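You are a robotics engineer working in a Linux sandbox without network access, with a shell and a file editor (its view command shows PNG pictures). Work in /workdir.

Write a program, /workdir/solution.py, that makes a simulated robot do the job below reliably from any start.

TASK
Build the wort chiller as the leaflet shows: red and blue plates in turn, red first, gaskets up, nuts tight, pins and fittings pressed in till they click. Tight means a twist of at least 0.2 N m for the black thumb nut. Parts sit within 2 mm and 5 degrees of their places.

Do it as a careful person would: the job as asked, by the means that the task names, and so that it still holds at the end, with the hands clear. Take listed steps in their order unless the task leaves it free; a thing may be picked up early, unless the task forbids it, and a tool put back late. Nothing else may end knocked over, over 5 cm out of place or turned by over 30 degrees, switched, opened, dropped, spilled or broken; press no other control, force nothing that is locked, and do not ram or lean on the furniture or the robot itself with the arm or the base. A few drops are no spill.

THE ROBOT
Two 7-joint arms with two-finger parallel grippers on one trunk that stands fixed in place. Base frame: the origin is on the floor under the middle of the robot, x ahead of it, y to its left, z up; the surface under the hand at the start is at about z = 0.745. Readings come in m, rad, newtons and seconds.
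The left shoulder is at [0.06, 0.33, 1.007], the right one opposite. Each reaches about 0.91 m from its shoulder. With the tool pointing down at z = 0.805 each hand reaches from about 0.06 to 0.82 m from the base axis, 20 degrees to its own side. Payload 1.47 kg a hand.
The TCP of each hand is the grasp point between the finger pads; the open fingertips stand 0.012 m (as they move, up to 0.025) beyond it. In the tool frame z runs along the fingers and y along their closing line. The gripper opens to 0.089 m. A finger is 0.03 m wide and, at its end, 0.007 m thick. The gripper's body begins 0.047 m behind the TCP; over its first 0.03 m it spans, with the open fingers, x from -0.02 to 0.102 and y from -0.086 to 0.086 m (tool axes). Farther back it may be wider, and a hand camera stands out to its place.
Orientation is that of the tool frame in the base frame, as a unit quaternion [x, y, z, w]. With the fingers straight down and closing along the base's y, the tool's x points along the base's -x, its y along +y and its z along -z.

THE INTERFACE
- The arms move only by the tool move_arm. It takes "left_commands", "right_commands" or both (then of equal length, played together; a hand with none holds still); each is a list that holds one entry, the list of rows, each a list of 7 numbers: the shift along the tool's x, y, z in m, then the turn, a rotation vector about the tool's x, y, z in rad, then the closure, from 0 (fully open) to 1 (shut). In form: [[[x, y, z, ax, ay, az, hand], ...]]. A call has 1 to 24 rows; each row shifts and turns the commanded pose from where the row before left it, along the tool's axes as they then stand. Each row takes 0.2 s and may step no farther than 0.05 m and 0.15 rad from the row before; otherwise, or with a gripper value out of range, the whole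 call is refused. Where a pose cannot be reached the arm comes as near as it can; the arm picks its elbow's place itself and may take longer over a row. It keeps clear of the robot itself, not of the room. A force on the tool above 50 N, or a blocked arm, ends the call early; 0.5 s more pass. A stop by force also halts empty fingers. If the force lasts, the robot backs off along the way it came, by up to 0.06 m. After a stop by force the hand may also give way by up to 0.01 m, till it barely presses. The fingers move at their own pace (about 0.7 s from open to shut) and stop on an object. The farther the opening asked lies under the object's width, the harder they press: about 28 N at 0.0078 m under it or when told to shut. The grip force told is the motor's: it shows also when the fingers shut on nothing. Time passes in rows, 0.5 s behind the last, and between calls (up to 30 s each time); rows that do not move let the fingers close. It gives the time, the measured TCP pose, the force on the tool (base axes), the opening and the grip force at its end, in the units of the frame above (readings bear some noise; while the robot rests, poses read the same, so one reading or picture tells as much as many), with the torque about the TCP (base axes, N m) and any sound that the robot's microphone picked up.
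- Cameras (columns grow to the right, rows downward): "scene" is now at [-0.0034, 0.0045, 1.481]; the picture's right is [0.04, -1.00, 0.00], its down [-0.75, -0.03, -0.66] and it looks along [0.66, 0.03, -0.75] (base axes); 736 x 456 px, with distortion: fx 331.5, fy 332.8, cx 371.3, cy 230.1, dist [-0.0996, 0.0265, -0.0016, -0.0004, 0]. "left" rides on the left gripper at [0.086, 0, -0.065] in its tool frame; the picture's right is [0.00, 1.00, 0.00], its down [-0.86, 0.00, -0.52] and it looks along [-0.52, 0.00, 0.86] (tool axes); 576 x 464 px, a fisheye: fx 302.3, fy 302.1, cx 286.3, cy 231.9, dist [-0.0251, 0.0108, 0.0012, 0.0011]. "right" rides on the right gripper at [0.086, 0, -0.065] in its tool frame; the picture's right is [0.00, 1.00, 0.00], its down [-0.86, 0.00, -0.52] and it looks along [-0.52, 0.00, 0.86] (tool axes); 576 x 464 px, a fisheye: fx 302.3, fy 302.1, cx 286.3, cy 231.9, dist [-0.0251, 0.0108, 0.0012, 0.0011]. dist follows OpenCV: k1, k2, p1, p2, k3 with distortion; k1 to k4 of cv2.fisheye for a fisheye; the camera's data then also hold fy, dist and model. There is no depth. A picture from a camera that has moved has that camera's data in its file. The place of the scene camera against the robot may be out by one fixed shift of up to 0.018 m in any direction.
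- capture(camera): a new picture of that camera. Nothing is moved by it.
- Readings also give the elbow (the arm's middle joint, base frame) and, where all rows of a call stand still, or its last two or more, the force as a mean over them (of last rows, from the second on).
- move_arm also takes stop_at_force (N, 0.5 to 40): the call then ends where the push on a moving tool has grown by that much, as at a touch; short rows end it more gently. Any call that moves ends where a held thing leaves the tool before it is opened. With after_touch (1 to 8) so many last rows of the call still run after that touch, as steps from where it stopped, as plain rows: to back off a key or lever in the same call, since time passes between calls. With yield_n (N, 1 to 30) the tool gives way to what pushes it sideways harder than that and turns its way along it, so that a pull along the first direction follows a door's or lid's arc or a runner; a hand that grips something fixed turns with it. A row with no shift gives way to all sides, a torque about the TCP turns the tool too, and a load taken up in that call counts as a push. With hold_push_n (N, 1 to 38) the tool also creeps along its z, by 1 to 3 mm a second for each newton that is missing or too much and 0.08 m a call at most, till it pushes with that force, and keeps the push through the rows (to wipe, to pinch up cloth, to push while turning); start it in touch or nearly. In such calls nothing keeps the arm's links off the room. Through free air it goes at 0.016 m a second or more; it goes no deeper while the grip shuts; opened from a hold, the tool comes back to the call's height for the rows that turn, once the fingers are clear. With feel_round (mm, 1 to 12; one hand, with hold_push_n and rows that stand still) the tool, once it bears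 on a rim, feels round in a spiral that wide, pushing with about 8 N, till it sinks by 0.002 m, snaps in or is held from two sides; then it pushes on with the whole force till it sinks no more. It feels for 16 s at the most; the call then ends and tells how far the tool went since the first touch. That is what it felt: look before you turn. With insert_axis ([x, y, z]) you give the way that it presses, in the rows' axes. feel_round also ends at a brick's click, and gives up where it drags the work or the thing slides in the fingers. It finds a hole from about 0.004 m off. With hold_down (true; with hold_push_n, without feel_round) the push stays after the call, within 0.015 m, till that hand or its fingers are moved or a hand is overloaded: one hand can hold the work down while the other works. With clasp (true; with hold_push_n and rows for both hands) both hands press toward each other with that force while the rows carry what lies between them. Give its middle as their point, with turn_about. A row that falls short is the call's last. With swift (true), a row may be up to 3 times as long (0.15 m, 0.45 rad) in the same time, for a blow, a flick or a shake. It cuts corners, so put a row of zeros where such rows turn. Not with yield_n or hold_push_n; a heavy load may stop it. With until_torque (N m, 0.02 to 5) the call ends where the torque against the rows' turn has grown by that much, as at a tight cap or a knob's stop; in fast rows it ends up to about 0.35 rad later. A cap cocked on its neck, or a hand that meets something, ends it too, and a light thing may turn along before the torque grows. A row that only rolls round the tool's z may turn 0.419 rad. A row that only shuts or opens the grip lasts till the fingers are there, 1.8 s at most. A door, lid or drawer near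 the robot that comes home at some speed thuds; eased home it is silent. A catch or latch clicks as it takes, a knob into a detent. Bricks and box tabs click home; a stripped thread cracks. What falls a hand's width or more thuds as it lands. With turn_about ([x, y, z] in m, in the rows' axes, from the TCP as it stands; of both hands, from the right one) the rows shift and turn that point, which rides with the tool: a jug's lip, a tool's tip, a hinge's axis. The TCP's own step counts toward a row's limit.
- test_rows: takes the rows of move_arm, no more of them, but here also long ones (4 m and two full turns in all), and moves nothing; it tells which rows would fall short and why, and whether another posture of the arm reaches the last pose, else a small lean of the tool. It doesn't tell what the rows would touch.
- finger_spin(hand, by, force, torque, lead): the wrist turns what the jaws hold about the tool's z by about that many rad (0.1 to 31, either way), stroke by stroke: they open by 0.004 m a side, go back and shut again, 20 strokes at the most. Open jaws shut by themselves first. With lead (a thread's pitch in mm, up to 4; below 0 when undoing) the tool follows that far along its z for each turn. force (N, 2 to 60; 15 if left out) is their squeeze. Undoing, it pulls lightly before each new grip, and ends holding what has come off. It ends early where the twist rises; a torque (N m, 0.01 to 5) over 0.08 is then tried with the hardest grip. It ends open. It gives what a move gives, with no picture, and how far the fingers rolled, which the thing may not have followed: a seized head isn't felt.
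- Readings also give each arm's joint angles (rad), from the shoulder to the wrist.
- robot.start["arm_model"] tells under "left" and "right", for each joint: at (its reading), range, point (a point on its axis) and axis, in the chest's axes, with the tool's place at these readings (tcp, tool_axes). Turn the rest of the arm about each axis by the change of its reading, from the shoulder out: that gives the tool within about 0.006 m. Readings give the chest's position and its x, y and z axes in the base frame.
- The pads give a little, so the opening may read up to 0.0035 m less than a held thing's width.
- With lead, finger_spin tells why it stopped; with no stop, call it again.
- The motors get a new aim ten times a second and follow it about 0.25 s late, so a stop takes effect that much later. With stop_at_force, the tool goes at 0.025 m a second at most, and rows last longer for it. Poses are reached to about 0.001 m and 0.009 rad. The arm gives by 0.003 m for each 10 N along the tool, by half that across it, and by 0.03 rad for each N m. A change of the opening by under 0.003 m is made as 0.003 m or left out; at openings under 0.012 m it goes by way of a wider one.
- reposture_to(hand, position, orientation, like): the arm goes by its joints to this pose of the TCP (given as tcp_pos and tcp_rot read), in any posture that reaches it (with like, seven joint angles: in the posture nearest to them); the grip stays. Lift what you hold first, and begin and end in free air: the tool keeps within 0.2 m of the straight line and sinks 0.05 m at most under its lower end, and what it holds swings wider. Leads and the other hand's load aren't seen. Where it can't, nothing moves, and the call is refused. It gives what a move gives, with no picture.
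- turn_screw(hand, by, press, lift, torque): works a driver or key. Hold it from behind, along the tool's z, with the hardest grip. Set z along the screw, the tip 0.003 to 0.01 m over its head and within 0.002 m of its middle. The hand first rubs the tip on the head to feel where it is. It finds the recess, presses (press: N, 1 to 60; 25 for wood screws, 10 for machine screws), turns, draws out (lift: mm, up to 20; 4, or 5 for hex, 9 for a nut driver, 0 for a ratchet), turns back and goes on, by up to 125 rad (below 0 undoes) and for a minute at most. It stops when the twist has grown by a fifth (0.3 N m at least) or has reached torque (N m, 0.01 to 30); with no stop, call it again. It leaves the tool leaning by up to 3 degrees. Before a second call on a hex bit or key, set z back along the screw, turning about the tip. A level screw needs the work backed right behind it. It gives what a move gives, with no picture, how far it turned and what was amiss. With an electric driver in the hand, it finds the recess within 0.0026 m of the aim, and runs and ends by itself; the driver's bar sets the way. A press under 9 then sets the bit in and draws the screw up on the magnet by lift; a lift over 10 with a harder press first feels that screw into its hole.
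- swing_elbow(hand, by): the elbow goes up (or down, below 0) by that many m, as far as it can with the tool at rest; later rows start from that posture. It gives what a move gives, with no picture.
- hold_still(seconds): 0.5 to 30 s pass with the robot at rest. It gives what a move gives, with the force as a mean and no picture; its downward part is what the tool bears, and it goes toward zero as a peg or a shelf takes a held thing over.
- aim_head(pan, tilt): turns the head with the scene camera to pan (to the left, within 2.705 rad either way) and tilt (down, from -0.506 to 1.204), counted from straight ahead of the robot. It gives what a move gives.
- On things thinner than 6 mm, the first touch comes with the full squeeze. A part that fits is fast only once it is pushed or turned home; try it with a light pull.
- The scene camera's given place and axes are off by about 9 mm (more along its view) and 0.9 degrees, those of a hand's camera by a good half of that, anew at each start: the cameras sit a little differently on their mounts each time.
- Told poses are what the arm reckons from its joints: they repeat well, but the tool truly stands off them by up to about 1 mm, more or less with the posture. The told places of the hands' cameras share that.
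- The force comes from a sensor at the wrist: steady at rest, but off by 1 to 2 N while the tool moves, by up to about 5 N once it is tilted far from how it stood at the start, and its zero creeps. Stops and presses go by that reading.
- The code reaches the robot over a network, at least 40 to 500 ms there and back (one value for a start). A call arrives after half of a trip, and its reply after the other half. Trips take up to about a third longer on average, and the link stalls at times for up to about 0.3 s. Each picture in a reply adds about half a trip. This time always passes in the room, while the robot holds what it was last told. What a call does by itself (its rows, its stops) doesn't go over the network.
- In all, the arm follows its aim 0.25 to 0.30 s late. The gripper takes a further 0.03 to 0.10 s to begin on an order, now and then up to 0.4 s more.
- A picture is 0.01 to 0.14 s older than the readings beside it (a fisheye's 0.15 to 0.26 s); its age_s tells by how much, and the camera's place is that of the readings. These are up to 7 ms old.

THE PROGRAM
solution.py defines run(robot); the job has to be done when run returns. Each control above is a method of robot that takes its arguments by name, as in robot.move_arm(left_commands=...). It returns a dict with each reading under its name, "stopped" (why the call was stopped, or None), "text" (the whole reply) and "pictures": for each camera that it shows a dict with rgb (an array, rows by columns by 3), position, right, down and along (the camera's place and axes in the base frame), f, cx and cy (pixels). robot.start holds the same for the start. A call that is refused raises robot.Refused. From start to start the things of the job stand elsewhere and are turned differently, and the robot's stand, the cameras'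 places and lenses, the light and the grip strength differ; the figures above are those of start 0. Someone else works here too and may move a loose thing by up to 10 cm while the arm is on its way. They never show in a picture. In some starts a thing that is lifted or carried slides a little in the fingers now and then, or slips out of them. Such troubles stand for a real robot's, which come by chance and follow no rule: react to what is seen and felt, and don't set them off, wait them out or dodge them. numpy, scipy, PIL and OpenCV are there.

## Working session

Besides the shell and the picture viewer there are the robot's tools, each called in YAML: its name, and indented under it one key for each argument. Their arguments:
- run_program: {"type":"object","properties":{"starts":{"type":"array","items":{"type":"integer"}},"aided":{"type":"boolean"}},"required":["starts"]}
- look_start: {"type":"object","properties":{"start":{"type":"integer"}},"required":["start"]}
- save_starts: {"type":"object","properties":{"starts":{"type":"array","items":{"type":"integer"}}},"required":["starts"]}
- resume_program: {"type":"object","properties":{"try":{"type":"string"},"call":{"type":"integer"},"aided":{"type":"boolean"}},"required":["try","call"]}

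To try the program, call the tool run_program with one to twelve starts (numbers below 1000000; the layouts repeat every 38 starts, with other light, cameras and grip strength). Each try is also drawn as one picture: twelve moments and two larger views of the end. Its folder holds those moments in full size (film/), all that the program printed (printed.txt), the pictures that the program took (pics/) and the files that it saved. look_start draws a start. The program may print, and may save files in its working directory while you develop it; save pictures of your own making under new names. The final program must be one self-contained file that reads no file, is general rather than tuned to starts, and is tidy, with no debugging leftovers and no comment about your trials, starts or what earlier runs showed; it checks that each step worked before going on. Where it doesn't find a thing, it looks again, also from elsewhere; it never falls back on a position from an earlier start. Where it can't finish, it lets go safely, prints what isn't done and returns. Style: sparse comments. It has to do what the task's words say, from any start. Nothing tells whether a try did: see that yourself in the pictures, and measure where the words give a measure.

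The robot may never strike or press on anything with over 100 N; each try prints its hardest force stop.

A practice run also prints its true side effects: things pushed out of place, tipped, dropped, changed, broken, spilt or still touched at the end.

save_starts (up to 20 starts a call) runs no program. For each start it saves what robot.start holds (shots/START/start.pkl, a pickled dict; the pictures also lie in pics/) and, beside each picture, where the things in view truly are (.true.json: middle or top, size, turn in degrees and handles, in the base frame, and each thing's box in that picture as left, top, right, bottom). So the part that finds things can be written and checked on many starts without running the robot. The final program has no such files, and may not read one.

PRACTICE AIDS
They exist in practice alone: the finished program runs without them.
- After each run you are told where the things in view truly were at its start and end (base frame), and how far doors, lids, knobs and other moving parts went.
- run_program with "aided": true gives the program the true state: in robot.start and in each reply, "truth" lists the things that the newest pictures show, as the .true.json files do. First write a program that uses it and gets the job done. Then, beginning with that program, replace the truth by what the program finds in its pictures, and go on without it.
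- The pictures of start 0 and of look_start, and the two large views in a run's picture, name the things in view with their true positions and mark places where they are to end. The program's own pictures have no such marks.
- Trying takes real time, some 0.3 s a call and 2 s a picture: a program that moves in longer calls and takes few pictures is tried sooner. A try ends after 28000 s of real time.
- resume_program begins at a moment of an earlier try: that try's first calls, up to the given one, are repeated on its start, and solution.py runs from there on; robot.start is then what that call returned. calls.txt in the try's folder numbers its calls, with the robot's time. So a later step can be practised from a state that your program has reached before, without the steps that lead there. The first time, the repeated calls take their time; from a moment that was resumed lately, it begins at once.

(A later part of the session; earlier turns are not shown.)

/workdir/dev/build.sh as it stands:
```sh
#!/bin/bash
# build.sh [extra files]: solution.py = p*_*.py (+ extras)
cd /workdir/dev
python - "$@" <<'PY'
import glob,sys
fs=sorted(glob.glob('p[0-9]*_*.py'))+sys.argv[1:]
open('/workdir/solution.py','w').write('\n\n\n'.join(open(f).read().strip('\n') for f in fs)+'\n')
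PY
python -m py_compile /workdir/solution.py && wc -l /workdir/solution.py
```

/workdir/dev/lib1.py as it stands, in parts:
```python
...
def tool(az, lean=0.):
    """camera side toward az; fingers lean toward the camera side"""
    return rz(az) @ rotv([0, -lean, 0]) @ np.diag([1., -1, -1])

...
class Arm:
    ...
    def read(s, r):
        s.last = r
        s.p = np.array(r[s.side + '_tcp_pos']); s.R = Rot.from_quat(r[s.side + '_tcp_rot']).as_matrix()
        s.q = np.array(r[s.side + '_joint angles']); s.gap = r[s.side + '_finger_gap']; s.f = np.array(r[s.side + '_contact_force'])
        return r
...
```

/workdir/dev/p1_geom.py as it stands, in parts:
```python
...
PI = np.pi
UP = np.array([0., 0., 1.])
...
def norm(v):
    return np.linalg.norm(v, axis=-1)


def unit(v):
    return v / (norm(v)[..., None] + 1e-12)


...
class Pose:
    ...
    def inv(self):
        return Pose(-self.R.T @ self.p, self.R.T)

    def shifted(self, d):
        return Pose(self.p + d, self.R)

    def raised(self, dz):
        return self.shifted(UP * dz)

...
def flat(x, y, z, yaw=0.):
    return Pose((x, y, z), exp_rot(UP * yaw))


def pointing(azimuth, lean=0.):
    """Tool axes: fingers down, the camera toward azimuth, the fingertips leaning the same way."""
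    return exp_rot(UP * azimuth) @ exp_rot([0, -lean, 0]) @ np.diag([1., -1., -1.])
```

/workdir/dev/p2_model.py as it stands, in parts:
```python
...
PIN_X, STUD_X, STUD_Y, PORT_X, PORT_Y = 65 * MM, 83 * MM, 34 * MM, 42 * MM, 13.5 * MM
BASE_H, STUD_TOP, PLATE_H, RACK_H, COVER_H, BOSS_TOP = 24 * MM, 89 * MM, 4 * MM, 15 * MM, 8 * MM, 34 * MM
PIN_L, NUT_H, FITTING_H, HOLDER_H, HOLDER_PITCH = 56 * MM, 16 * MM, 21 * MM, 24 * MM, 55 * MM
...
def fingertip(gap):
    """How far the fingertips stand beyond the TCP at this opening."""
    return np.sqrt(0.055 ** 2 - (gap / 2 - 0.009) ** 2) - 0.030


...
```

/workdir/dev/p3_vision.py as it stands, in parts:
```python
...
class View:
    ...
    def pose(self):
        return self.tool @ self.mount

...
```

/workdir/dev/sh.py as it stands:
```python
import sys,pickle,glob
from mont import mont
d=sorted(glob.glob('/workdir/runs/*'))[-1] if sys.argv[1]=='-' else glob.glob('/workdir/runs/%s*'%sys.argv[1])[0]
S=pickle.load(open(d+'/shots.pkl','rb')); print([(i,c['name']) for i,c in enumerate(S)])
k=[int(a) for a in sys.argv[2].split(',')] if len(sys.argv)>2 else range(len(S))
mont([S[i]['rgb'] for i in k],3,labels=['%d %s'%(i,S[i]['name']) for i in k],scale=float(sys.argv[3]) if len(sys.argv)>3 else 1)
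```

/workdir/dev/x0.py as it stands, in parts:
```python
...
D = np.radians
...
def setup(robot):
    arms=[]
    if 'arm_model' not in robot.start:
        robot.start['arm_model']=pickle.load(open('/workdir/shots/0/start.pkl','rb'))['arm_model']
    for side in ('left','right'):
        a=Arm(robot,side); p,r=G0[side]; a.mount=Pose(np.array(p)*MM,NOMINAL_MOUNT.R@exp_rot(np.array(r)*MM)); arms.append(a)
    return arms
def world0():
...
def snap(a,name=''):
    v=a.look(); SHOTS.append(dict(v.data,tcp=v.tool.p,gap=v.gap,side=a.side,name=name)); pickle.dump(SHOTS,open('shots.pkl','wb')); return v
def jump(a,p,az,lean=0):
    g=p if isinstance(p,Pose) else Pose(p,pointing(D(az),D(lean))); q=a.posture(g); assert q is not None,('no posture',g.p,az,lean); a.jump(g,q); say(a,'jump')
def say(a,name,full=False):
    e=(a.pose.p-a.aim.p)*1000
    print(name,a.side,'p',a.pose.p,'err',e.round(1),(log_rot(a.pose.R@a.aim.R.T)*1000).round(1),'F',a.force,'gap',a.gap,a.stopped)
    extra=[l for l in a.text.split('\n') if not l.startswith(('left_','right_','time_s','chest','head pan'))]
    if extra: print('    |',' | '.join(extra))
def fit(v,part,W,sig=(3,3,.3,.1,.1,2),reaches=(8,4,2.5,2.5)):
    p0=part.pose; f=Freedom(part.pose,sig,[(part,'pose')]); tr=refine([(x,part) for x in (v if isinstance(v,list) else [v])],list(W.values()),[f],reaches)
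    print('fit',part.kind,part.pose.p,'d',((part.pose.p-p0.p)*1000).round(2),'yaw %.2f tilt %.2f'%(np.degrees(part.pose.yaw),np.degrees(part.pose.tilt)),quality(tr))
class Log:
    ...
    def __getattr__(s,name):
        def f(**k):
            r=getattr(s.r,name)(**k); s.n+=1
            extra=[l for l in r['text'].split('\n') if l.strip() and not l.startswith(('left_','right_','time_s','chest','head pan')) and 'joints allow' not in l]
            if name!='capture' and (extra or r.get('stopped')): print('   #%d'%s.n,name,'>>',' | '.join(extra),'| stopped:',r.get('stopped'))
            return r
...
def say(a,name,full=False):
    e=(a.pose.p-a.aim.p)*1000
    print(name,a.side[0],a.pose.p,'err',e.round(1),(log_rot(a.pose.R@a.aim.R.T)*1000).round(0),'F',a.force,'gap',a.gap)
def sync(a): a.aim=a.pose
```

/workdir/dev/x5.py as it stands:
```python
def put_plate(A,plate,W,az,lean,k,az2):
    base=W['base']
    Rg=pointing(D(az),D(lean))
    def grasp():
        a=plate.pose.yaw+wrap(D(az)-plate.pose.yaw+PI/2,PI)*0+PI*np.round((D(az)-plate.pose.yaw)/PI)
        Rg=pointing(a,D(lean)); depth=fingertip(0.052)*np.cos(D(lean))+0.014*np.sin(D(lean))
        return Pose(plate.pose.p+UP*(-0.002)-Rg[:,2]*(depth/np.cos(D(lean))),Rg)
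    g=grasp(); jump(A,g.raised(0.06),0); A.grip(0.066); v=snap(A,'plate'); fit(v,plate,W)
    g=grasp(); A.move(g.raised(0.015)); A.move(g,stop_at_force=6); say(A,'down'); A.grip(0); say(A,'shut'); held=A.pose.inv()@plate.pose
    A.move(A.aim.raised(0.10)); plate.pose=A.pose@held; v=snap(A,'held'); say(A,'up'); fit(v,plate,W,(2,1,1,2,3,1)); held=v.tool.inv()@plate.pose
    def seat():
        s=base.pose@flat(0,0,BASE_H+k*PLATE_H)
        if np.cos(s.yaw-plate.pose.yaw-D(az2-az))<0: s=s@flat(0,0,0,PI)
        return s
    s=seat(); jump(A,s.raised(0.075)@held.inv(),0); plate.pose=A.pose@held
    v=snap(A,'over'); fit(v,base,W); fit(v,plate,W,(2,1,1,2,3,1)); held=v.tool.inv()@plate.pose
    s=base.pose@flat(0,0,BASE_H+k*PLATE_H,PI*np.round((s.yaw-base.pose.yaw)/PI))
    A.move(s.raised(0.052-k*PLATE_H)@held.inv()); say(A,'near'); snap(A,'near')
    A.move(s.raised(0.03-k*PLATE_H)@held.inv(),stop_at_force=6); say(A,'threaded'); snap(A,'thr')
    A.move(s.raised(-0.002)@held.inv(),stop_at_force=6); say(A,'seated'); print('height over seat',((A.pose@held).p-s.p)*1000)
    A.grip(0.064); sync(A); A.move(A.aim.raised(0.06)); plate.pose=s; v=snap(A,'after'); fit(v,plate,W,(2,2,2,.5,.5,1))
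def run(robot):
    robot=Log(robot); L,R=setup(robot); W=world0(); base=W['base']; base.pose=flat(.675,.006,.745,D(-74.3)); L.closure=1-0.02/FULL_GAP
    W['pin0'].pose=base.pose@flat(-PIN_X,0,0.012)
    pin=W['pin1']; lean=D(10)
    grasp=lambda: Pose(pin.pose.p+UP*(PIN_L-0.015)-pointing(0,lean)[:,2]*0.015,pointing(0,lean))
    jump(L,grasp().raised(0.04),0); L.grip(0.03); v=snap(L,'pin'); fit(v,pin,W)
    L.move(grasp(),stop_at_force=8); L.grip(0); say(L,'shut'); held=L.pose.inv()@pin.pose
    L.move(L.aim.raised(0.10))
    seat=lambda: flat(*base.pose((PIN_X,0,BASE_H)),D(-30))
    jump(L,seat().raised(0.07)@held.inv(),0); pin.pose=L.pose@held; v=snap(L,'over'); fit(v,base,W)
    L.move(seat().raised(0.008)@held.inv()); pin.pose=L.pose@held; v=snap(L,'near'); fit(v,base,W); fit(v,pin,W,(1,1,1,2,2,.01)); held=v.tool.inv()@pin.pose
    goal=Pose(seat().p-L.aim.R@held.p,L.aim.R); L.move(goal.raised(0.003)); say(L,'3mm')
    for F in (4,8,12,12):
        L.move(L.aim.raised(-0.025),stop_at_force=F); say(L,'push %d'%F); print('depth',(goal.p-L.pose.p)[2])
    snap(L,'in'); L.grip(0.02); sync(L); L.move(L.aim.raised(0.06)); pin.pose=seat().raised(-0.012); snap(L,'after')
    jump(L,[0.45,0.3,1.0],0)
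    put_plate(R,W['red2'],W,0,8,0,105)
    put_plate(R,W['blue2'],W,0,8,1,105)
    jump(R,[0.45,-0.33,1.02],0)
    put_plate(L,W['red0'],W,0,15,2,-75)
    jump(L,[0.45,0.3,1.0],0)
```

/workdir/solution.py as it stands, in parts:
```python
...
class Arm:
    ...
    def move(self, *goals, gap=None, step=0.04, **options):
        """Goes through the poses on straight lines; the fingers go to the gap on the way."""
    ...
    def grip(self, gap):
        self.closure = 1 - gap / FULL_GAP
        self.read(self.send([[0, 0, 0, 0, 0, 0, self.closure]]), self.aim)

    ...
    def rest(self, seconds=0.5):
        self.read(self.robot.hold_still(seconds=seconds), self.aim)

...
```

View /workdir/pics/m.png

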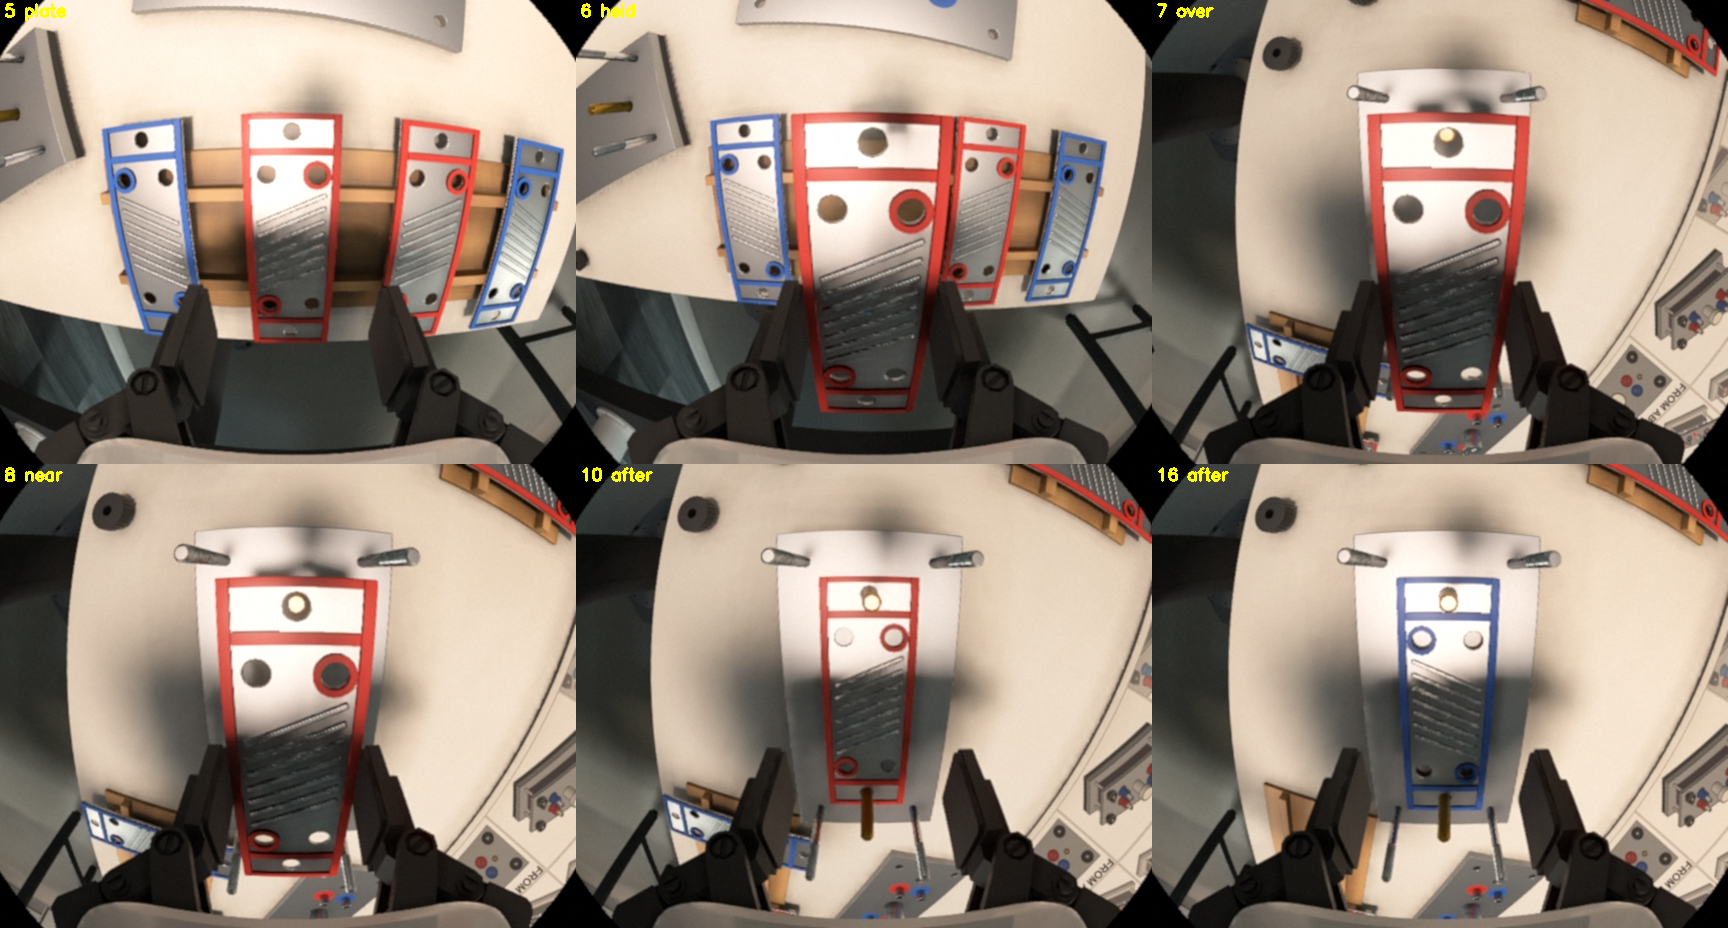

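```bash
cd /workdir/dev; python - <<'EOF'
s=open('x0.py').read()
s=s.replace("""' | '.join(extra),'| stopped:',r.get('stopped'))""","""' | '.join(extra).replace('the force on the tool changed by as much as was asked; the commanded pose now lies on the row\\'s line, as far along as the tool got','FORCE'))""")
open('x0.py','w').write(s)
s=open('x5.py').read()
put=s[:s.index('def run')].replace('PLATE_H','0.0044').replace("A.grip(0.066)","A.grip(0.061)").replace("A.move(g.raised(0.015)); A.move(g,stop_at_force=6)","A.move(g,stop_at_force=6)").replace("; snap(A,'near')","").replace("; snap(A,'thr')","").replace("g=grasp(); jump(A,g.raised(0.06),0); A.grip(0.061)","g=grasp(); A.grip(0.061); jump(A,g.raised(0.06),0)")
open('x6.py','w').write(put+'''
def run(robot):
    robot=Log(robot); L,R=setup(robot); W=world0(); base=W['base']; base.pose=flat(.6745,.006,.745,D(-74.5))
    W['pin0'].pose=base.pose@flat(-PIN_X,0,0.012); W['pin1'].pose=base.pose@flat(PIN_X,0,0.012)
    for k,n in enumerate(['red2','blue2','red0']): W[n].pose=base.pose@flat(0,0,BASE_H+k*0.0044)
    put_plate(L,W['blue0'],W,0,15,3,-75)
    put_plate(L,W['red1'],W,0,15,4,-75)
    put_plate(L,W['blue1'],W,0,15,5,-75)
    jump(L,[0.45,0.3,1.0],0)
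    put_plate(R,W['red3'],W,0,8,6,105)
    put_plate(R,W['blue3'],W,0,8,7,105)
    jump(R,[0.6,-0.05,0.9],15,20); v=snap(R,'stack'); fit(v,W['blue3'],W,(2,2,3,.5,.5,1))
    cov=W['cover']; Rg=pointing(D(-6),D(12))
    grasp=lambda: Pose(cov.pose.p+UP*0.023-Rg[:,2]*0.015,Rg)
    R.grip(0.045); jump(R,grasp().raised(0.06),0); v=snap(R,'cover'); fit(v,cov,W)
    R.move(grasp(),stop_at_force=6); R.grip(0); say(R,'shut'); held=R.pose.inv()@cov.pose
    R.move(R.aim.raised(0.12)); cov.pose=R.pose@held; v=snap(R,'held'); say(R,'up'); fit(v,cov,W,(1,1,1,2,2,2)); held=v.tool.inv()@cov.pose
    seat=lambda: base.pose@flat(0,0,BASE_H+8*0.0044)
    jump(R,seat().raised(0.06)@held.inv(),0); cov.pose=R.pose@held; v=snap(R,'over'); fit(v,base,W); fit(v,cov,W,(1,1,1,2,2,2)); held=v.tool.inv()@cov.pose
    R.move(seat().raised(0.036)@held.inv()); snap(R,'near'); say(R,'near')
    R.move(seat().raised(0.015)@held.inv(),stop_at_force=8); say(R,'threaded'); snap(R,'thr')
    R.move(seat().raised(-0.006)@held.inv(),stop_at_force=8); say(R,'seated'); print('height over seat',((R.pose@held).p-seat().p)*1000)
    R.grip(0.04); sync(R); R.move(R.aim.raised(0.06)); cov.pose=seat(); v=snap(R,'after'); fit(v,cov,W,(2,2,3,.5,.5,1))
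    jump(R,[0.45,-0.33,1.02],0)
''')
EOF
./build.sh x0.py x6.py; tail -1 ../runs/007_start0/calls.txt
```

```text
620 /workdir/solution.py
191 210.9 s reposture_to
```

resume_program:
  try: "007_start0"
  call: 191

```text
start 0: the program ran to its end; ended at 361 s after 123 calls; force stops 0; side effects: none; picture: runs/008_start0/film.png
truly, at the start (base frame, m): chiller base middle [0.676, 0.007, 0.789], turned -75.0 degrees; red chiller plate middle [0.774, 0.213, 0.762], turned 5.0 degrees; blue chiller plate middle [0.597, -0.16, 0.762], turned 1.0 degrees; red chiller plate middle [0.76, 0.383, 0.762], turned 5.0 degrees; blue chiller plate middle [0.767, 0.298, 0.762], turned 5.0 degrees; red chiller plate middle [0.6, -0.33, 0.762], turned 1.0 degrees; blue chiller plate middle [0.602, -0.415, 0.762], turned 1.0 degrees; red chiller plate middle [0.598, -0.245, 0.762], turned 1.0 degrees; blue chiller plate middle [0.754, 0.467, 0.762], turned 5.0 degrees; chiller cover plate middle [0.783, -0.25, 0.762], turned -96.0 degrees; brass guide pin middle [0.625, 0.329, 0.779], turned -88.0 degrees; brass guide pin middle [0.627, 0.274, 0.779], turned -88.0 degrees; black thumb nut middle [0.562, 0.339, 0.753], turned -92.0 degrees; black thumb nut middle [0.563, 0.263, 0.753], turned -113.0 degrees; black thumb nut middle [0.538, 0.097, 0.753], turned -91.0 degrees; black thumb nut middle [0.582, 0.149, 0.753], turned -84.0 degrees
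truly, at the end (base frame, m): chiller base middle [0.675, 0.007, 0.789], turned -75.0 degrees; red chiller plate middle [0.675, 0.007, 0.78], turned -75.0 degrees; blue chiller plate middle [0.675, 0.007, 0.776], turned 105.0 degrees; red chiller plate middle [0.675, 0.007, 0.789], turned -75.0 degrees; blue chiller plate middle [0.675, 0.007, 0.785], turned -75.0 degrees; red chiller plate middle [0.675, 0.007, 0.798], turned 105.0 degrees; blue chiller plate middle [0.674, 0.006, 0.809], turned 105.0 degrees; red chiller plate middle [0.675, 0.007, 0.771], turned 105.0 degrees; blue chiller plate middle [0.675, 0.007, 0.794], turned -75.0 degrees; chiller cover plate middle [0.672, 0.008, 0.842], turned -76.0 degrees; brass guide pin middle [0.692, -0.056, 0.785], turned -118.0 degrees; black thumb nut middle [0.562, 0.339, 0.753], turned -92.0 degrees; black thumb nut middle [0.563, 0.263, 0.753], turned -113.0 degrees; black thumb nut middle [0.538, 0.097, 0.753], turned -91.0 degrees; black thumb nut middle [0.582, 0.149, 0.753], turned -84.0 degrees; red chiller connector middle [0.571, 0.461, 0.762], turned -56.0 degrees
  -0.4 -0.7] gap 0.0519
fit base [0.6735 0.0063 0.7446] d [ 0.47  0.16 -0.05] yaw -74.42 tilt 0.08 (np.float64(0.8285714285714286), 70)
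fit blue plate [0.6729 0.0064 0.8742] d [-0.11 -0.06 -0.32] yaw 105.44 tilt 0.24 (np.float64(0.908745247148289), 1052)
near r [0.6751 0.0028 0.8444] err [ 0.6 -0.3  1.3] [ 6. -1. -4.] F [ 0.1 -1.   0.4] gap 0.0519
   #91 move_arm >> stopped in row 1 (right hand): FORCE
threaded r [0.6752 0.0034 0.8397] err [0. 0. 0.] [0. 0. 0.] F [ 0.  -0.2 -0.6] gap 0.0519
   #92 move_arm >> stopped in row 1 (right hand): FORCE
seated r [0.6744 0.0028 0.8304] err [0. 0. 0.] [0. 0. 0.] F [-0.2  0.  -0.9] gap 0.0519
height over seat [-0.0465 -0.4133  8.5088]
fit blue plate [0.6734 0.0059 0.8058] d [-0.2  -0.42  6.44] yaw 105.62 tilt 3.97 (np.float64(0.8854041013268998), 829)
jump r [ 0.5997 -0.0502  0.8998] err [-0.3 -0.2 -0.2] [ 3.  5. -3.] F [-0.1 -0.3  0.2] gap 0.0645
fit blue plate [0.673  0.0064 0.8064] d [-0.44  0.46  0.61] yaw 105.82 tilt 4.87 (np.float64(0.9889655172413793), 725)
jump r [ 0.7799 -0.2496  0.8425] err [ 0.   0.1 -0.2] [ 3.  3. -2.] F [-0.3 -0.3 -0.4] gap 0.0451
fit cover [ 0.7828 -0.2497  0.7445] d [-0.21  0.26 -0.48] yaw -95.74 tilt 0.05 (np.float64(0.954233409610984), 437)
shut r [ 0.7795 -0.2499  0.7821] err [-0.2 -0.5 -0.1] [ 1.  1. -2.] F [-0.6  0.   0.4] gap 0.022
up r [ 0.7797 -0.2497  0.9016] err [ 0.  -0.3 -0.6] [1. 3. 0.] F [-0.2 -0.3 -4.3] gap 0.022
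fit cover [ 0.7824 -0.25    0.8634] d [-0.22 -0.41 -0.39] yaw -95.72 tilt 0.12 (np.float64(0.9315068493150684), 438)
jump r [0.6696 0.0069 0.9021] err [-1.5  1.2  0.1] [-1.  1. -3.] F [-0.3 -0.1 -4.1] gap 0.022
fit base [0.6712 0.0063 0.7446] d [-2.36  0.03 -0.04] yaw -74.56 tilt 0.08 (np.float64(0.6923076923076923), 117)
fit cover [0.6732 0.0065 0.8636] d [ 1.12 -0.98 -0.33] yaw -74.58 tilt 0.37 (np.float64(0.9452054794520548), 438)
near r [0.6686 0.0056 0.8777] err [-0.  -0.1 -0.2] [-2.  4. -1.] F [ 0.1 -0.3 -4.2] gap 0.022
   #115 move_arm >> stopped in row 1 (right hand): FORCE
threaded r [0.6689 0.0053 0.8698] err [0. 0. 0.] [0. 0. 0.] F [ 0.  -0.3 -3.9] gap 0.022
   #118 move_arm >> stopped in row 1 (right hand): FORCE
seated r [0.6684 0.0062 0.8683] err [0. 0. 0.] [0. 0. 0.] F [ 0.3  0.8 -1.6] gap 0.022
height over seat [-0.0488 -0.0005 26.4518]
fit cover [0.6691 0.0078 0.8105] d [-2.14  1.42  6.78] yaw -75.82 tilt 0.21 (np.float64(0.37772397094430993), 413)
jump r [ 0.4498 -0.3304  1.02  ] err [-0.2 -0.4  0. ] [ 4. -6.  2.] F [-0.3 -0.1  0.3] gap 0.0396
```

```bash
cd /workdir; grep -E "#|seated|height|fit base|near|threaded" runs/008_start0/printed.txt | head -44 | cut -c1-200; cd dev; python sh.py - 18,19,20,22,23,26
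```

```text
fit base [0.6734 0.0066 0.7448] d [-1.14  0.64 -0.19] yaw -74.76 tilt 0.04 (np.float64(0.8823529411764706), 119)
near l [0.672  0.0135 0.8447] err [0.  0.  0.8] [-0. -1. -1.] F [ 0.1  0.2 -1. ] gap 0.0519
threaded l [0.6726 0.0132 0.8227] err [ 0.6 -0.3  0.8] [-0. -1. -1.] F [ 0.4  0.1 -1. ] gap 0.0519
seated l [0.6725 0.0131 0.8067] err [ 0.5 -0.4  3.6] [ 1. -3. -4.] F [-1.   1.2  3.7] gap 0.0519
height over seat [ 0.5575 -0.3307  1.566 ]
fit base [0.6717 0.006  0.7447] d [-1.66 -0.62 -0.08] yaw -74.25 tilt 0.09 (np.float64(0.8252427184466019), 103)
near l [0.6713 0.0122 0.8433] err [ 0.5 -0.2 -0.3] [ 3. -3.  1.] F [ 0.1  0.  -0.9] gap 0.0519
threaded l [0.6718 0.0117 0.8259] err [ 1.  -0.7  4.3] [ 5. -7.  2.] F [ 1.1 -0.7  3.4] gap 0.0519
   #34 move_arm >> stopped in row 1 (left hand): FORCE
seated l [0.6714 0.0121 0.8249] err [0. 0. 0.] [0. 0. 0.] F [ 1.2 -0.4 -1.3] gap 0.0519
height over seat [ 0.747  -0.2936 15.6655]
fit base [0.6703 0.0078 0.7447] d [-1.42  1.76 -0.  ] yaw -74.30 tilt 0.08 (np.float64(0.8125), 64)
near l [0.669  0.0152 0.8444] err [0.1 0.8 0.3] [-1. -1.  3.] F [ 0.1  0.1 -1.1] gap 0.0519
   #52 move_arm >> stopped in row 1 (left hand): FORCE
threaded l [0.6696 0.0144 0.8352] err [0. 0. 0.] [0. 0. 0.] F [ 0.   0.1 -0.9] gap 0.0519
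   #53 move_arm >> stopped in row 1 (left hand): FORCE
seated l [0.669  0.0135 0.8307] err [0. 0. 0.] [0. 0. 0.] F [ 0.7 -0.8 -1.8] gap 0.0519
height over seat [ 0.0553 -0.995  16.6216]
fit base [0.6731 0.0061 0.7446] d [ 2.78 -1.64 -0.08] yaw -74.53 tilt 0.08 (np.float64(0.825), 80)
near r [0.674  0.0027 0.8429] err [ 0.  -0.2 -0.2] [-1.  0.  2.] F [-0.1  0.  -0.9] gap 0.0519
   #72 move_arm >> stopped in row 1 (right hand): FORCE
threaded r [0.6745 0.0036 0.8388] err [0. 0. 0.] [0. 0. 0.] F [ 0.1 -0.3 -0.9] gap 0.0519
   #73 move_arm >> stopped in row 1 (right hand): FORCE
seated r [0.6751 0.0027 0.8378] err [0. 0. 0.] [0. 0. 0.] F [ 0.3 -1.4  1.5] gap 0.0519
height over seat [ 1.2419 -0.0699 20.334 ]
fit base [0.6735 0.0063 0.7446] d [ 0.47  0.16 -0.05] yaw -74.42 tilt 0.08 (np.float64(0.8285714285714286), 70)
near r [0.6751 0.0028 0.8444] err [ 0.6 -0.3  1.3] [ 6. -1. -4.] F [ 0.1 -1.   0.4] gap 0.0519
   #91 move_arm >> stopped in row 1 (right hand): FORCE
threaded r [0.6752 0.0034 0.8397] err [0. 0. 0.] [0. 0. 0.] F [ 0.  -0.2 -0.6] gap 0.0519
   #92 move_arm >> stopped in row 1 (right hand): FORCE
seated r [0.6744 0.0028 0.8304] err [0. 0. 0.] [0. 0. 0.] F [-0.2  0.  -0.9] gap 0.0519
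height over seat [-0.0465 -0.4133  8.5088]
fit base [0.6712 0.0063 0.7446] d [-2.36  0.03 -0.04] yaw -74.56 tilt 0.08 (np.float64(0.6923076923076923), 117)
near r [0.6686 0.0056 0.8777] err [-0.  -0.1 -0.2] [-2.  4. -1.] F [ 0.1 -0.3 -4.2] gap 0.022
   #115 move_arm >> stopped in row 1 (right hand): FORCE
threaded r [0.6689 0.0053 0.8698] err [0. 0. 0.] [0. 0. 0.] F [ 0.  -0.3 -3.9] gap 0.022
   #118 move_arm >> stopped in row 1 (right hand): FORCE
seated r [0.6684 0.0062 0.8683] err [0. 0. 0.] [0. 0. 0.] F [ 0.3  0.8 -1.6] gap 0.022
height over seat [-0.0488 -0.0005 26.4518]
[(0, 'plate'), (1, 'held'), (2, 'over'), (3, 'after'), (4, 'plate'), (5, 'held'), (6, 'over'), (7, 'after'), (8, 'plate'), (9, 'held'), (10, 'over'), (11, 'after'), (12, 'plate'), (13, 'held'), (14, 'over'), (15, 'after'), (16, 'plate'), (17, 'held'), (18, 'over'), (19, 'after'), (20, 'stack'), (21, 'cover'), (22, 'held'), (23, 'over'), (24, 'near'), (25, 'thr'), (26, 'after')]
```

View /workdir/pics/m.png

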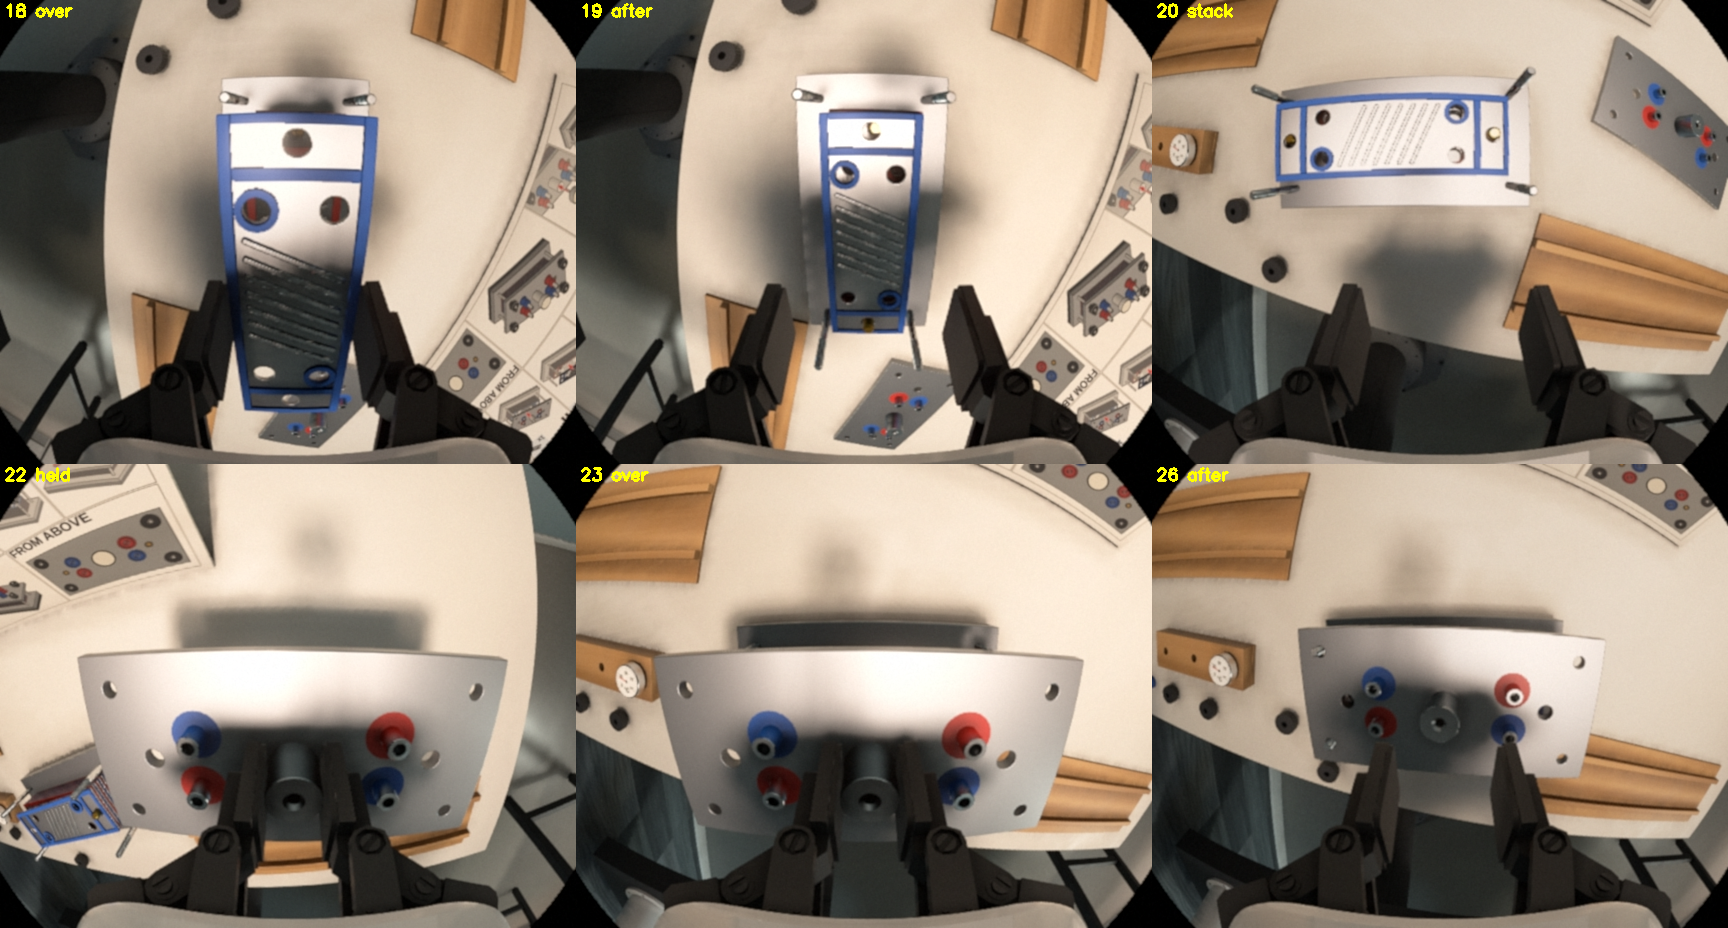

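```bash
cd /workdir/dev; sed -i 's/BASE_H, STUD_TOP, PLATE_H, RACK_H, COVER_H, BOSS_TOP = 24 \* MM, 89 \* MM, 4 \* MM/BASE_H, STUD_TOP, PLATE_H, RACK_H, COVER_H, BOSS_TOP = 24 * MM, 89 * MM, 4.5 * MM/' p2_model.py; cat >> x0.py <<'EOF'
def settle(A,goal,tries=3):
    A.move(goal); A.rest()
    for _ in range(tries):
        e=(goal.p-A.pose.p)*[1,1,0]
        if norm(e)<0.0004: break
        A.move(A.aim.shifted(e*0.7)); A.rest()
EOF
cat > x7.py <<'EOF'
def put_plate(A,plate,W,az,lean,k,az2,**opt):
    base=W['base']
    def grasp():
        a=plate.pose.yaw+PI*np.round((D(az)-plate.pose.yaw)/PI)
        Rg=pointing(a,D(lean)); depth=fingertip(0.052)*np.cos(D(lean))+0.014*np.sin(D(lean))
        return Pose(plate.pose.p+UP*(-0.002)-Rg[:,2]*(depth/np.cos(D(lean))),Rg)
    g=grasp(); A.grip(0.061); jump(A,g.raised(0.06),0); v=snap(A,'plate'); fit(v,plate,W)
    g=grasp(); A.move(g,stop_at_force=6); A.grip(0); held=A.pose.inv()@plate.pose
    A.move(A.aim.raised(0.10))
    turn=PI*np.round((plate.pose.yaw+D(az2-az)-base.pose.yaw)/PI)
    seat=lambda h: base.pose@flat(0,0,BASE_H+h,turn)
    t=seat(0.078)@held.inv(); y=t.R[:,1]*np.sign(-t.R[0,1])
    jump(A,t.shifted(0.10*y),0); plate.pose=A.pose@held
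    v1=snap(A,'side'); fit(v1,base,W); fit(v1,plate,W,(2,1,1,2,3,1)); held=v1.tool.inv()@plate.pose
    A.move(seat(0.078)@held.inv())
    settle(A,seat(0.049)@held.inv()); say(A,'near'); plate.pose=A.pose@held; snap(A,'near')
    A.move(A.aim.raised(k*PLATE_H-0.049-0.003),stop_at_force=5,**opt); say(A,'seated'); print('height over seat',((A.pose@held).p-seat(k*PLATE_H).p)*1000)
    A.grip(0.061); sync(A); A.move(A.aim.raised(0.06)); plate.pose=seat(k*PLATE_H); v=snap(A,'after'); fit(v,base,W); fit(v,plate,W,(2,2,2,.5,.5,1))
def run(robot):
    robot=Log(robot); L,R=setup(robot); W=world0(); base=W['base']; base.pose=flat(.6745,.006,.745,D(-74.5))
    W['pin0'].pose=base.pose@flat(-PIN_X,0,0.012); W['pin1'].pose=base.pose@flat(PIN_X,0,0.012)
    for k,n in enumerate(['red2','blue2','red0']): W[n].pose=base.pose@flat(0,0,BASE_H+k*PLATE_H)
    put_plate(L,W['blue0'],W,0,15,3,-75)
    put_plate(L,W['red1'],W,0,15,4,-75)
    put_plate(L,W['blue1'],W,0,15,5,-75,yield_n=1.5)
    jump(L,[0.45,0.3,1.0],0)
    put_plate(R,W['red3'],W,0,8,6,105)
    put_plate(R,W['blue3'],W,0,8,7,105,yield_n=1.5)
    cov=W['cover']; Rg=pointing(D(-6),D(12))
    grasp=lambda: Pose(cov.pose.p+UP*0.023-Rg[:,2]*0.015,Rg)
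    R.grip(0.035); jump(R,grasp().raised(0.08),0); v=snap(R,'cover'); fit(v,cov,W)
    R.move(grasp(),stop_at_force=6); R.grip(0); say(R,'shut'); held=R.pose.inv()@cov.pose
    R.move(R.aim.raised(0.12))
    seat=lambda: base.pose@flat(0,0,BASE_H+8*PLATE_H)
    t=seat().raised(0.05)@held.inv(); x=unit(t.R[:,0]*[1,1,0])
    jump(R,t.shifted(-0.12*x),0); cov.pose=R.pose@held; v=snap(R,'side'); fit(v,base,W); fit(v,cov,W,(1,1,1,2,2,2)); held=v.tool.inv()@cov.pose
    R.move(seat().raised(0.05)@held.inv()); settle(R,seat().raised(0.034)@held.inv()); snap(R,'near'); say(R,'near')
    R.move(R.aim.raised(-0.04),stop_at_force=8); say(R,'seated'); print('height over seat',((R.pose@held).p-seat().p)*1000)
    R.grip(0.035); sync(R); R.move(R.aim.raised(0.06)); cov.pose=seat(); v=snap(R,'after'); fit(v,cov,W,(2,2,3,.5,.5,1))
    jump(R,[0.45,-0.33,1.02],0)
EOF
./build.sh x0.py x7.py
```

```text
621 /workdir/solution.py
```

resume_program:
  try: "007_start0"
  call: 191

```text
start 0: the program ran to its end; ended at 383 s after 134 calls; force stops 0; side effects: none; picture: runs/009_start0/film.png
truly, at the start (base frame, m): chiller base middle [0.676, 0.007, 0.789], turned -75.0 degrees; red chiller plate middle [0.774, 0.213, 0.762], turned 5.0 degrees; blue chiller plate middle [0.597, -0.16, 0.762], turned 1.0 degrees; red chiller plate middle [0.76, 0.383, 0.762], turned 5.0 degrees; blue chiller plate middle [0.767, 0.298, 0.762], turned 5.0 degrees; red chiller plate middle [0.6, -0.33, 0.762], turned 1.0 degrees; blue chiller plate middle [0.602, -0.415, 0.762], turned 1.0 degrees; red chiller plate middle [0.598, -0.245, 0.762], turned 1.0 degrees; blue chiller plate middle [0.754, 0.467, 0.762], turned 5.0 degrees; chiller cover plate middle [0.783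, -0.25, 0.762], turned -96.0 degrees; brass guide pin middle [0.625, 0.329, 0.779], turned -88.0 degrees; brass guide pin middle [0.627, 0.274, 0.779], turned -88.0 degrees; black thumb nut middle [0.562, 0.339, 0.753], turned -92.0 degrees; black thumb nut middle [0.563, 0.263, 0.753], turned -113.0 degrees; black thumb nut middle [0.538, 0.097, 0.753], turned -91.0 degrees; black thumb nut middle [0.582, 0.149, 0.753], turned -84.0 degrees
truly, at the end (base frame, m): chiller base middle [0.676, 0.008, 0.789], turned -75.0 degrees; red chiller plate middle [0.676, 0.008, 0.78], turned -76.0 degrees; blue chiller plate middle [0.676, 0.008, 0.776], turned 105.0 degrees; red chiller plate middle [0.676, 0.009, 0.789], turned -75.0 degrees; blue chiller plate middle [0.675, 0.008, 0.785], turned -75.0 degrees; red chiller plate middle [0.676, 0.009, 0.798], turned 105.0 degrees; red chiller plate middle [0.676, 0.008, 0.771], turned 105.0 degrees; blue chiller plate middle [0.676, 0.008, 0.794], turned -75.0 degrees; chiller cover plate middle [0.676, 0.009, 0.822], turned -75.0 degrees; brass guide pin middle [0.692, -0.054, 0.785], turned -118.0 degrees; brass guide pin middle [0.659, 0.071, 0.785], turned -87.0 degrees; black thumb nut middle [0.562, 0.339, 0.753], turned -92.0 degrees; black thumb nut middle [0.563, 0.263, 0.753], turned -113.0 degrees; black thumb nut middle [0.538, 0.097, 0.753], turned -91.0 degrees; black thumb nut middle [0.582, 0.149, 0.753], turned -84.0 degrees; red chiller connector middle [0.571, 0.461, 0.762], turned -56.0 degrees
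rr [0. 0. 0.] [0. 0. 0.] F [ 0.  -0.4  0.4] gap 0.0519
height over seat [0.508  0.2584 1.4035]
fit base [0.6749 0.008  0.7436] d [ 0.03 -0.98 -0.03] yaw -75.32 tilt 0.15 (np.float64(0.7626112759643917), 337)
fit red plate [0.6751 0.009  0.7955] d [0.06 0.1  0.87] yaw 105.05 tilt 0.16 (np.float64(0.9791907514450867), 865)
jump r [ 0.5981 -0.4151  0.8417] err [-0.5 -0.  -0.3] [ 0. -3.  5.] F [-0.3 -0.4  0.3] gap 0.0616
fit blue plate [ 0.6019 -0.4143  0.7602] d [-0.11  0.74  0.19] yaw 1.45 tilt 0.02 (np.float64(0.9921259842519685), 889)
jump r [ 0.5793 -0.0198  0.8682] err [0.1 0.6 0.5] [-2. -2. -3.] F [-0.1 -0.3 -0.8] gap 0.0519
fit base [0.6755 0.0091 0.7436] d [ 0.62  1.02 -0.05] yaw -74.92 tilt 0.15 (np.float64(0.8837209302325582), 172)
fit blue plate [ 0.5786 -0.0169  0.8459] d [ 0.11 -0.42 -0.45] yaw 104.36 tilt 0.39 (np.float64(0.9230046948356807), 1065)
near r [0.677  0.0052 0.839 ] err [0.1 0.3 0.2] [-3.  2. -4.] F [-0.1 -0.2 -0.8] gap 0.0519
   #109 move_arm >> stopped in row 1 (right hand): FORCE
seated r [0.677  0.0054 0.8227] err [0. 0. 0.] [0. 0. 0.] F [-0.6 -0.5  0.5] gap 0.0519
height over seat [ 0.4526 -0.3482  1.3498]
fit base [0.675  0.0081 0.7435] d [-0.57 -0.95 -0.04] yaw -75.30 tilt 0.11 (np.float64(0.7951070336391437), 327)
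fit blue plate [0.676  0.0084 0.8002] d [ 0.31 -0.62  1.08] yaw 104.89 tilt 0.25 (np.float64(0.9710312862108922), 863)
jump r [ 0.78   -0.2498  0.863 ] err [ 0.1 -0.1  0.3] [ 1. -1. -2.] F [-0.3 -0.3 -0.2] gap 0.0356
fit cover [ 0.7822 -0.2497  0.7446] d [-0.81  0.32 -0.38] yaw -95.72 tilt 0.03 (np.float64(0.752913752913753), 429)
shut r [ 0.7791 -0.2496  0.7823] err [ 0.  -0.2  0. ] [ 3. -1.  0.] F [-0.6 -0.2  0.5] gap 0.022
jump r [ 0.5566 -0.0227  0.8913] err [0.6 0.1 0.1] [-2.  6. -2.] F [-0.1 -0.4 -4.1] gap 0.022
fit base [0.6751 0.0088 0.7436] d [0.15 0.69 0.06] yaw -74.93 tilt 0.08 (np.float64(0.8187702265372169), 309)
fit cover [ 0.5593 -0.022   0.8531] d [ 0.06 -0.23 -0.52] yaw -75.35 tilt 0.58 (np.float64(0.8423423423423423), 444)
near r [0.6724 0.0079 0.877 ] err [ 0.3 -0.1  1.2] [3. 1. 1.] F [-0.1 -0.4 -4.1] gap 0.022
   #129 move_arm >> stopped in row 2 (right hand): FORCE
seated r [0.6726 0.008  0.8423] err [0. 0. 0.] [0. 0. 0.] F [-0.5 -0.5 -2.4] gap 0.022
height over seat [0.5922 0.0841 0.5142]
fit cover [0.6755 0.0088 0.804 ] d [0.36 0.08 0.43] yaw -75.09 tilt 0.25 (np.float64(0.8864734299516909), 414)
jump r [ 0.4499 -0.3304  1.0199] err [-0.1 -0.4 -0.1] [-2. -2.  4.] F [-0.1 -0.2  0. ] gap 0.0348
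```

```bash
cd /workdir; grep -E "#|seated|height|fit base|near|threaded" runs/009_start0/printed.txt | head -34 | cut -c1-250; tail -1 runs/009_start0/calls.txt; cd dev; python sh.py - 1,2,17,21,22,23
```

```text
fit base [0.6738 0.0061 0.7448] d [-0.7   0.08 -0.17] yaw -74.49 tilt 0.02 (np.float64(0.9182692307692307), 208)
near l [0.6722 0.0124 0.8429] err [ 0.1 -0.3  1.4] [-0. -1. -3.] F [ 0.3  0.  -1.3] gap 0.0519
seated l [0.6728 0.0122 0.8065] err [ 0.7 -0.5  3.5] [-0. -1. -3.] F [-1.1  0.6  2.6] gap 0.0519
height over seat [ 0.7099 -0.5289  0.5353]
fit base [0.6741 0.0065 0.7444] d [ 0.26  0.44 -0.47] yaw -74.47 tilt 0.06 (np.float64(0.875), 376)
fit base [0.675  0.008  0.7442] d [ 0.91  1.49 -0.13] yaw -75.27 tilt 0.07 (np.float64(0.9339622641509434), 212)
near l [0.6733 0.0149 0.8402] err [-0.2  0.3 -0.3] [-0. -3.  1.] F [ 0.4  0.  -0.9] gap 0.0519
   #42 move_arm >> stopped in row 1 (left hand): FORCE
seated l [0.6732 0.0151 0.8113] err [0. 0. 0.] [0. 0. 0.] F [ 0.1  0.  -1.9] gap 0.0519
height over seat [-0.7822  0.7126  1.7663]
fit base [0.6746 0.0084 0.7442] d [-0.36  0.37 -0.06] yaw -75.32 tilt 0.14 (np.float64(0.861878453038674), 362)
fit base [0.6751 0.0082 0.7439] d [ 0.47 -0.18 -0.27] yaw -75.29 tilt 0.15 (np.float64(0.8478260869565217), 230)
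near l [0.6739 0.0151 0.8417] err [ 0.2 -0.1  1.4] [ 1. -1. -2.] F [ 0.1  0.4 -1.4] gap 0.0519
   #62 move_arm >> stopped in row 1 (left hand): FORCE
seated l [0.6739 0.0149 0.8157] err [0. 0. 0.] [0. 0. 0.] F [-0.4  0.5  0.3] gap 0.0519
height over seat [ 0.2262 -0.4257  1.9155]
fit base [0.6747 0.0083 0.7438] d [-0.38  0.11 -0.09] yaw -75.31 tilt 0.20 (np.float64(0.8981233243967829), 373)
fit base [0.6749 0.009  0.7437] d [ 0.19  0.73 -0.15] yaw -75.08 tilt 0.22 (np.float64(0.8769230769230769), 195)
near r [0.6758 0.0056 0.8391] err [-0.2  0.2  0.1] [2. 0. 4.] F [ 0.  -0.2 -0.7] gap 0.0519
   #83 move_arm >> stopped in row 1 (right hand): FORCE
seated r [0.6764 0.0057 0.8184] err [0. 0. 0.] [0. 0. 0.] F [ 0.  -0.4  0.4] gap 0.0519
height over seat [0.508  0.2584 1.4035]
fit base [0.6749 0.008  0.7436] d [ 0.03 -0.98 -0.03] yaw -75.32 tilt 0.15 (np.float64(0.7626112759643917), 337)
fit base [0.6755 0.0091 0.7436] d [ 0.62  1.02 -0.05] yaw -74.92 tilt 0.15 (np.float64(0.8837209302325582), 172)
near r [0.677  0.0052 0.839 ] err [0.1 0.3 0.2] [-3.  2. -4.] F [-0.1 -0.2 -0.8] gap 0.0519
   #109 move_arm >> stopped in row 1 (right hand): FORCE
seated r [0.677  0.0054 0.8227] err [0. 0. 0.] [0. 0. 0.] F [-0.6 -0.5  0.5] gap 0.0519
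height over seat [ 0.4526 -0.3482  1.3498]
fit base [0.675  0.0081 0.7435] d [-0.57 -0.95 -0.04] yaw -75.30 tilt 0.11 (np.float64(0.7951070336391437), 327)
fit base [0.6751 0.0088 0.7436] d [0.15 0.69 0.06] yaw -74.93 tilt 0.08 (np.float64(0.8187702265372169), 309)
near r [0.6724 0.0079 0.877 ] err [ 0.3 -0.1  1.2] [3. 1. 1.] F [-0.1 -0.4 -4.1] gap 0.022
   #129 move_arm >> stopped in row 2 (right hand): FORCE
seated r [0.6726 0.008  0.8423] err [0. 0. 0.] [0. 0. 0.] F [-0.5 -0.5 -2.4] gap 0.022
height over seat [0.5922 0.0841 0.5142]
325 382.6 s reposture_to
[(0, 'plate'), (1, 'side'), (2, 'near'), (3, 'after'), (4, 'plate'), (5, 'side'), (6, 'near'), (7, 'after'), (8, 'plate'), (9, 'side'), (10, 'near'), (11, 'after'), (12, 'plate'), (13, 'side'), (14, 'near'), (15, 'after'), (16, 'plate'), (17, 'side'), (18, 'near'), (19, 'after'), (20, 'cover'), (21, 'side'), (22, 'near'), (23, 'after')]
```

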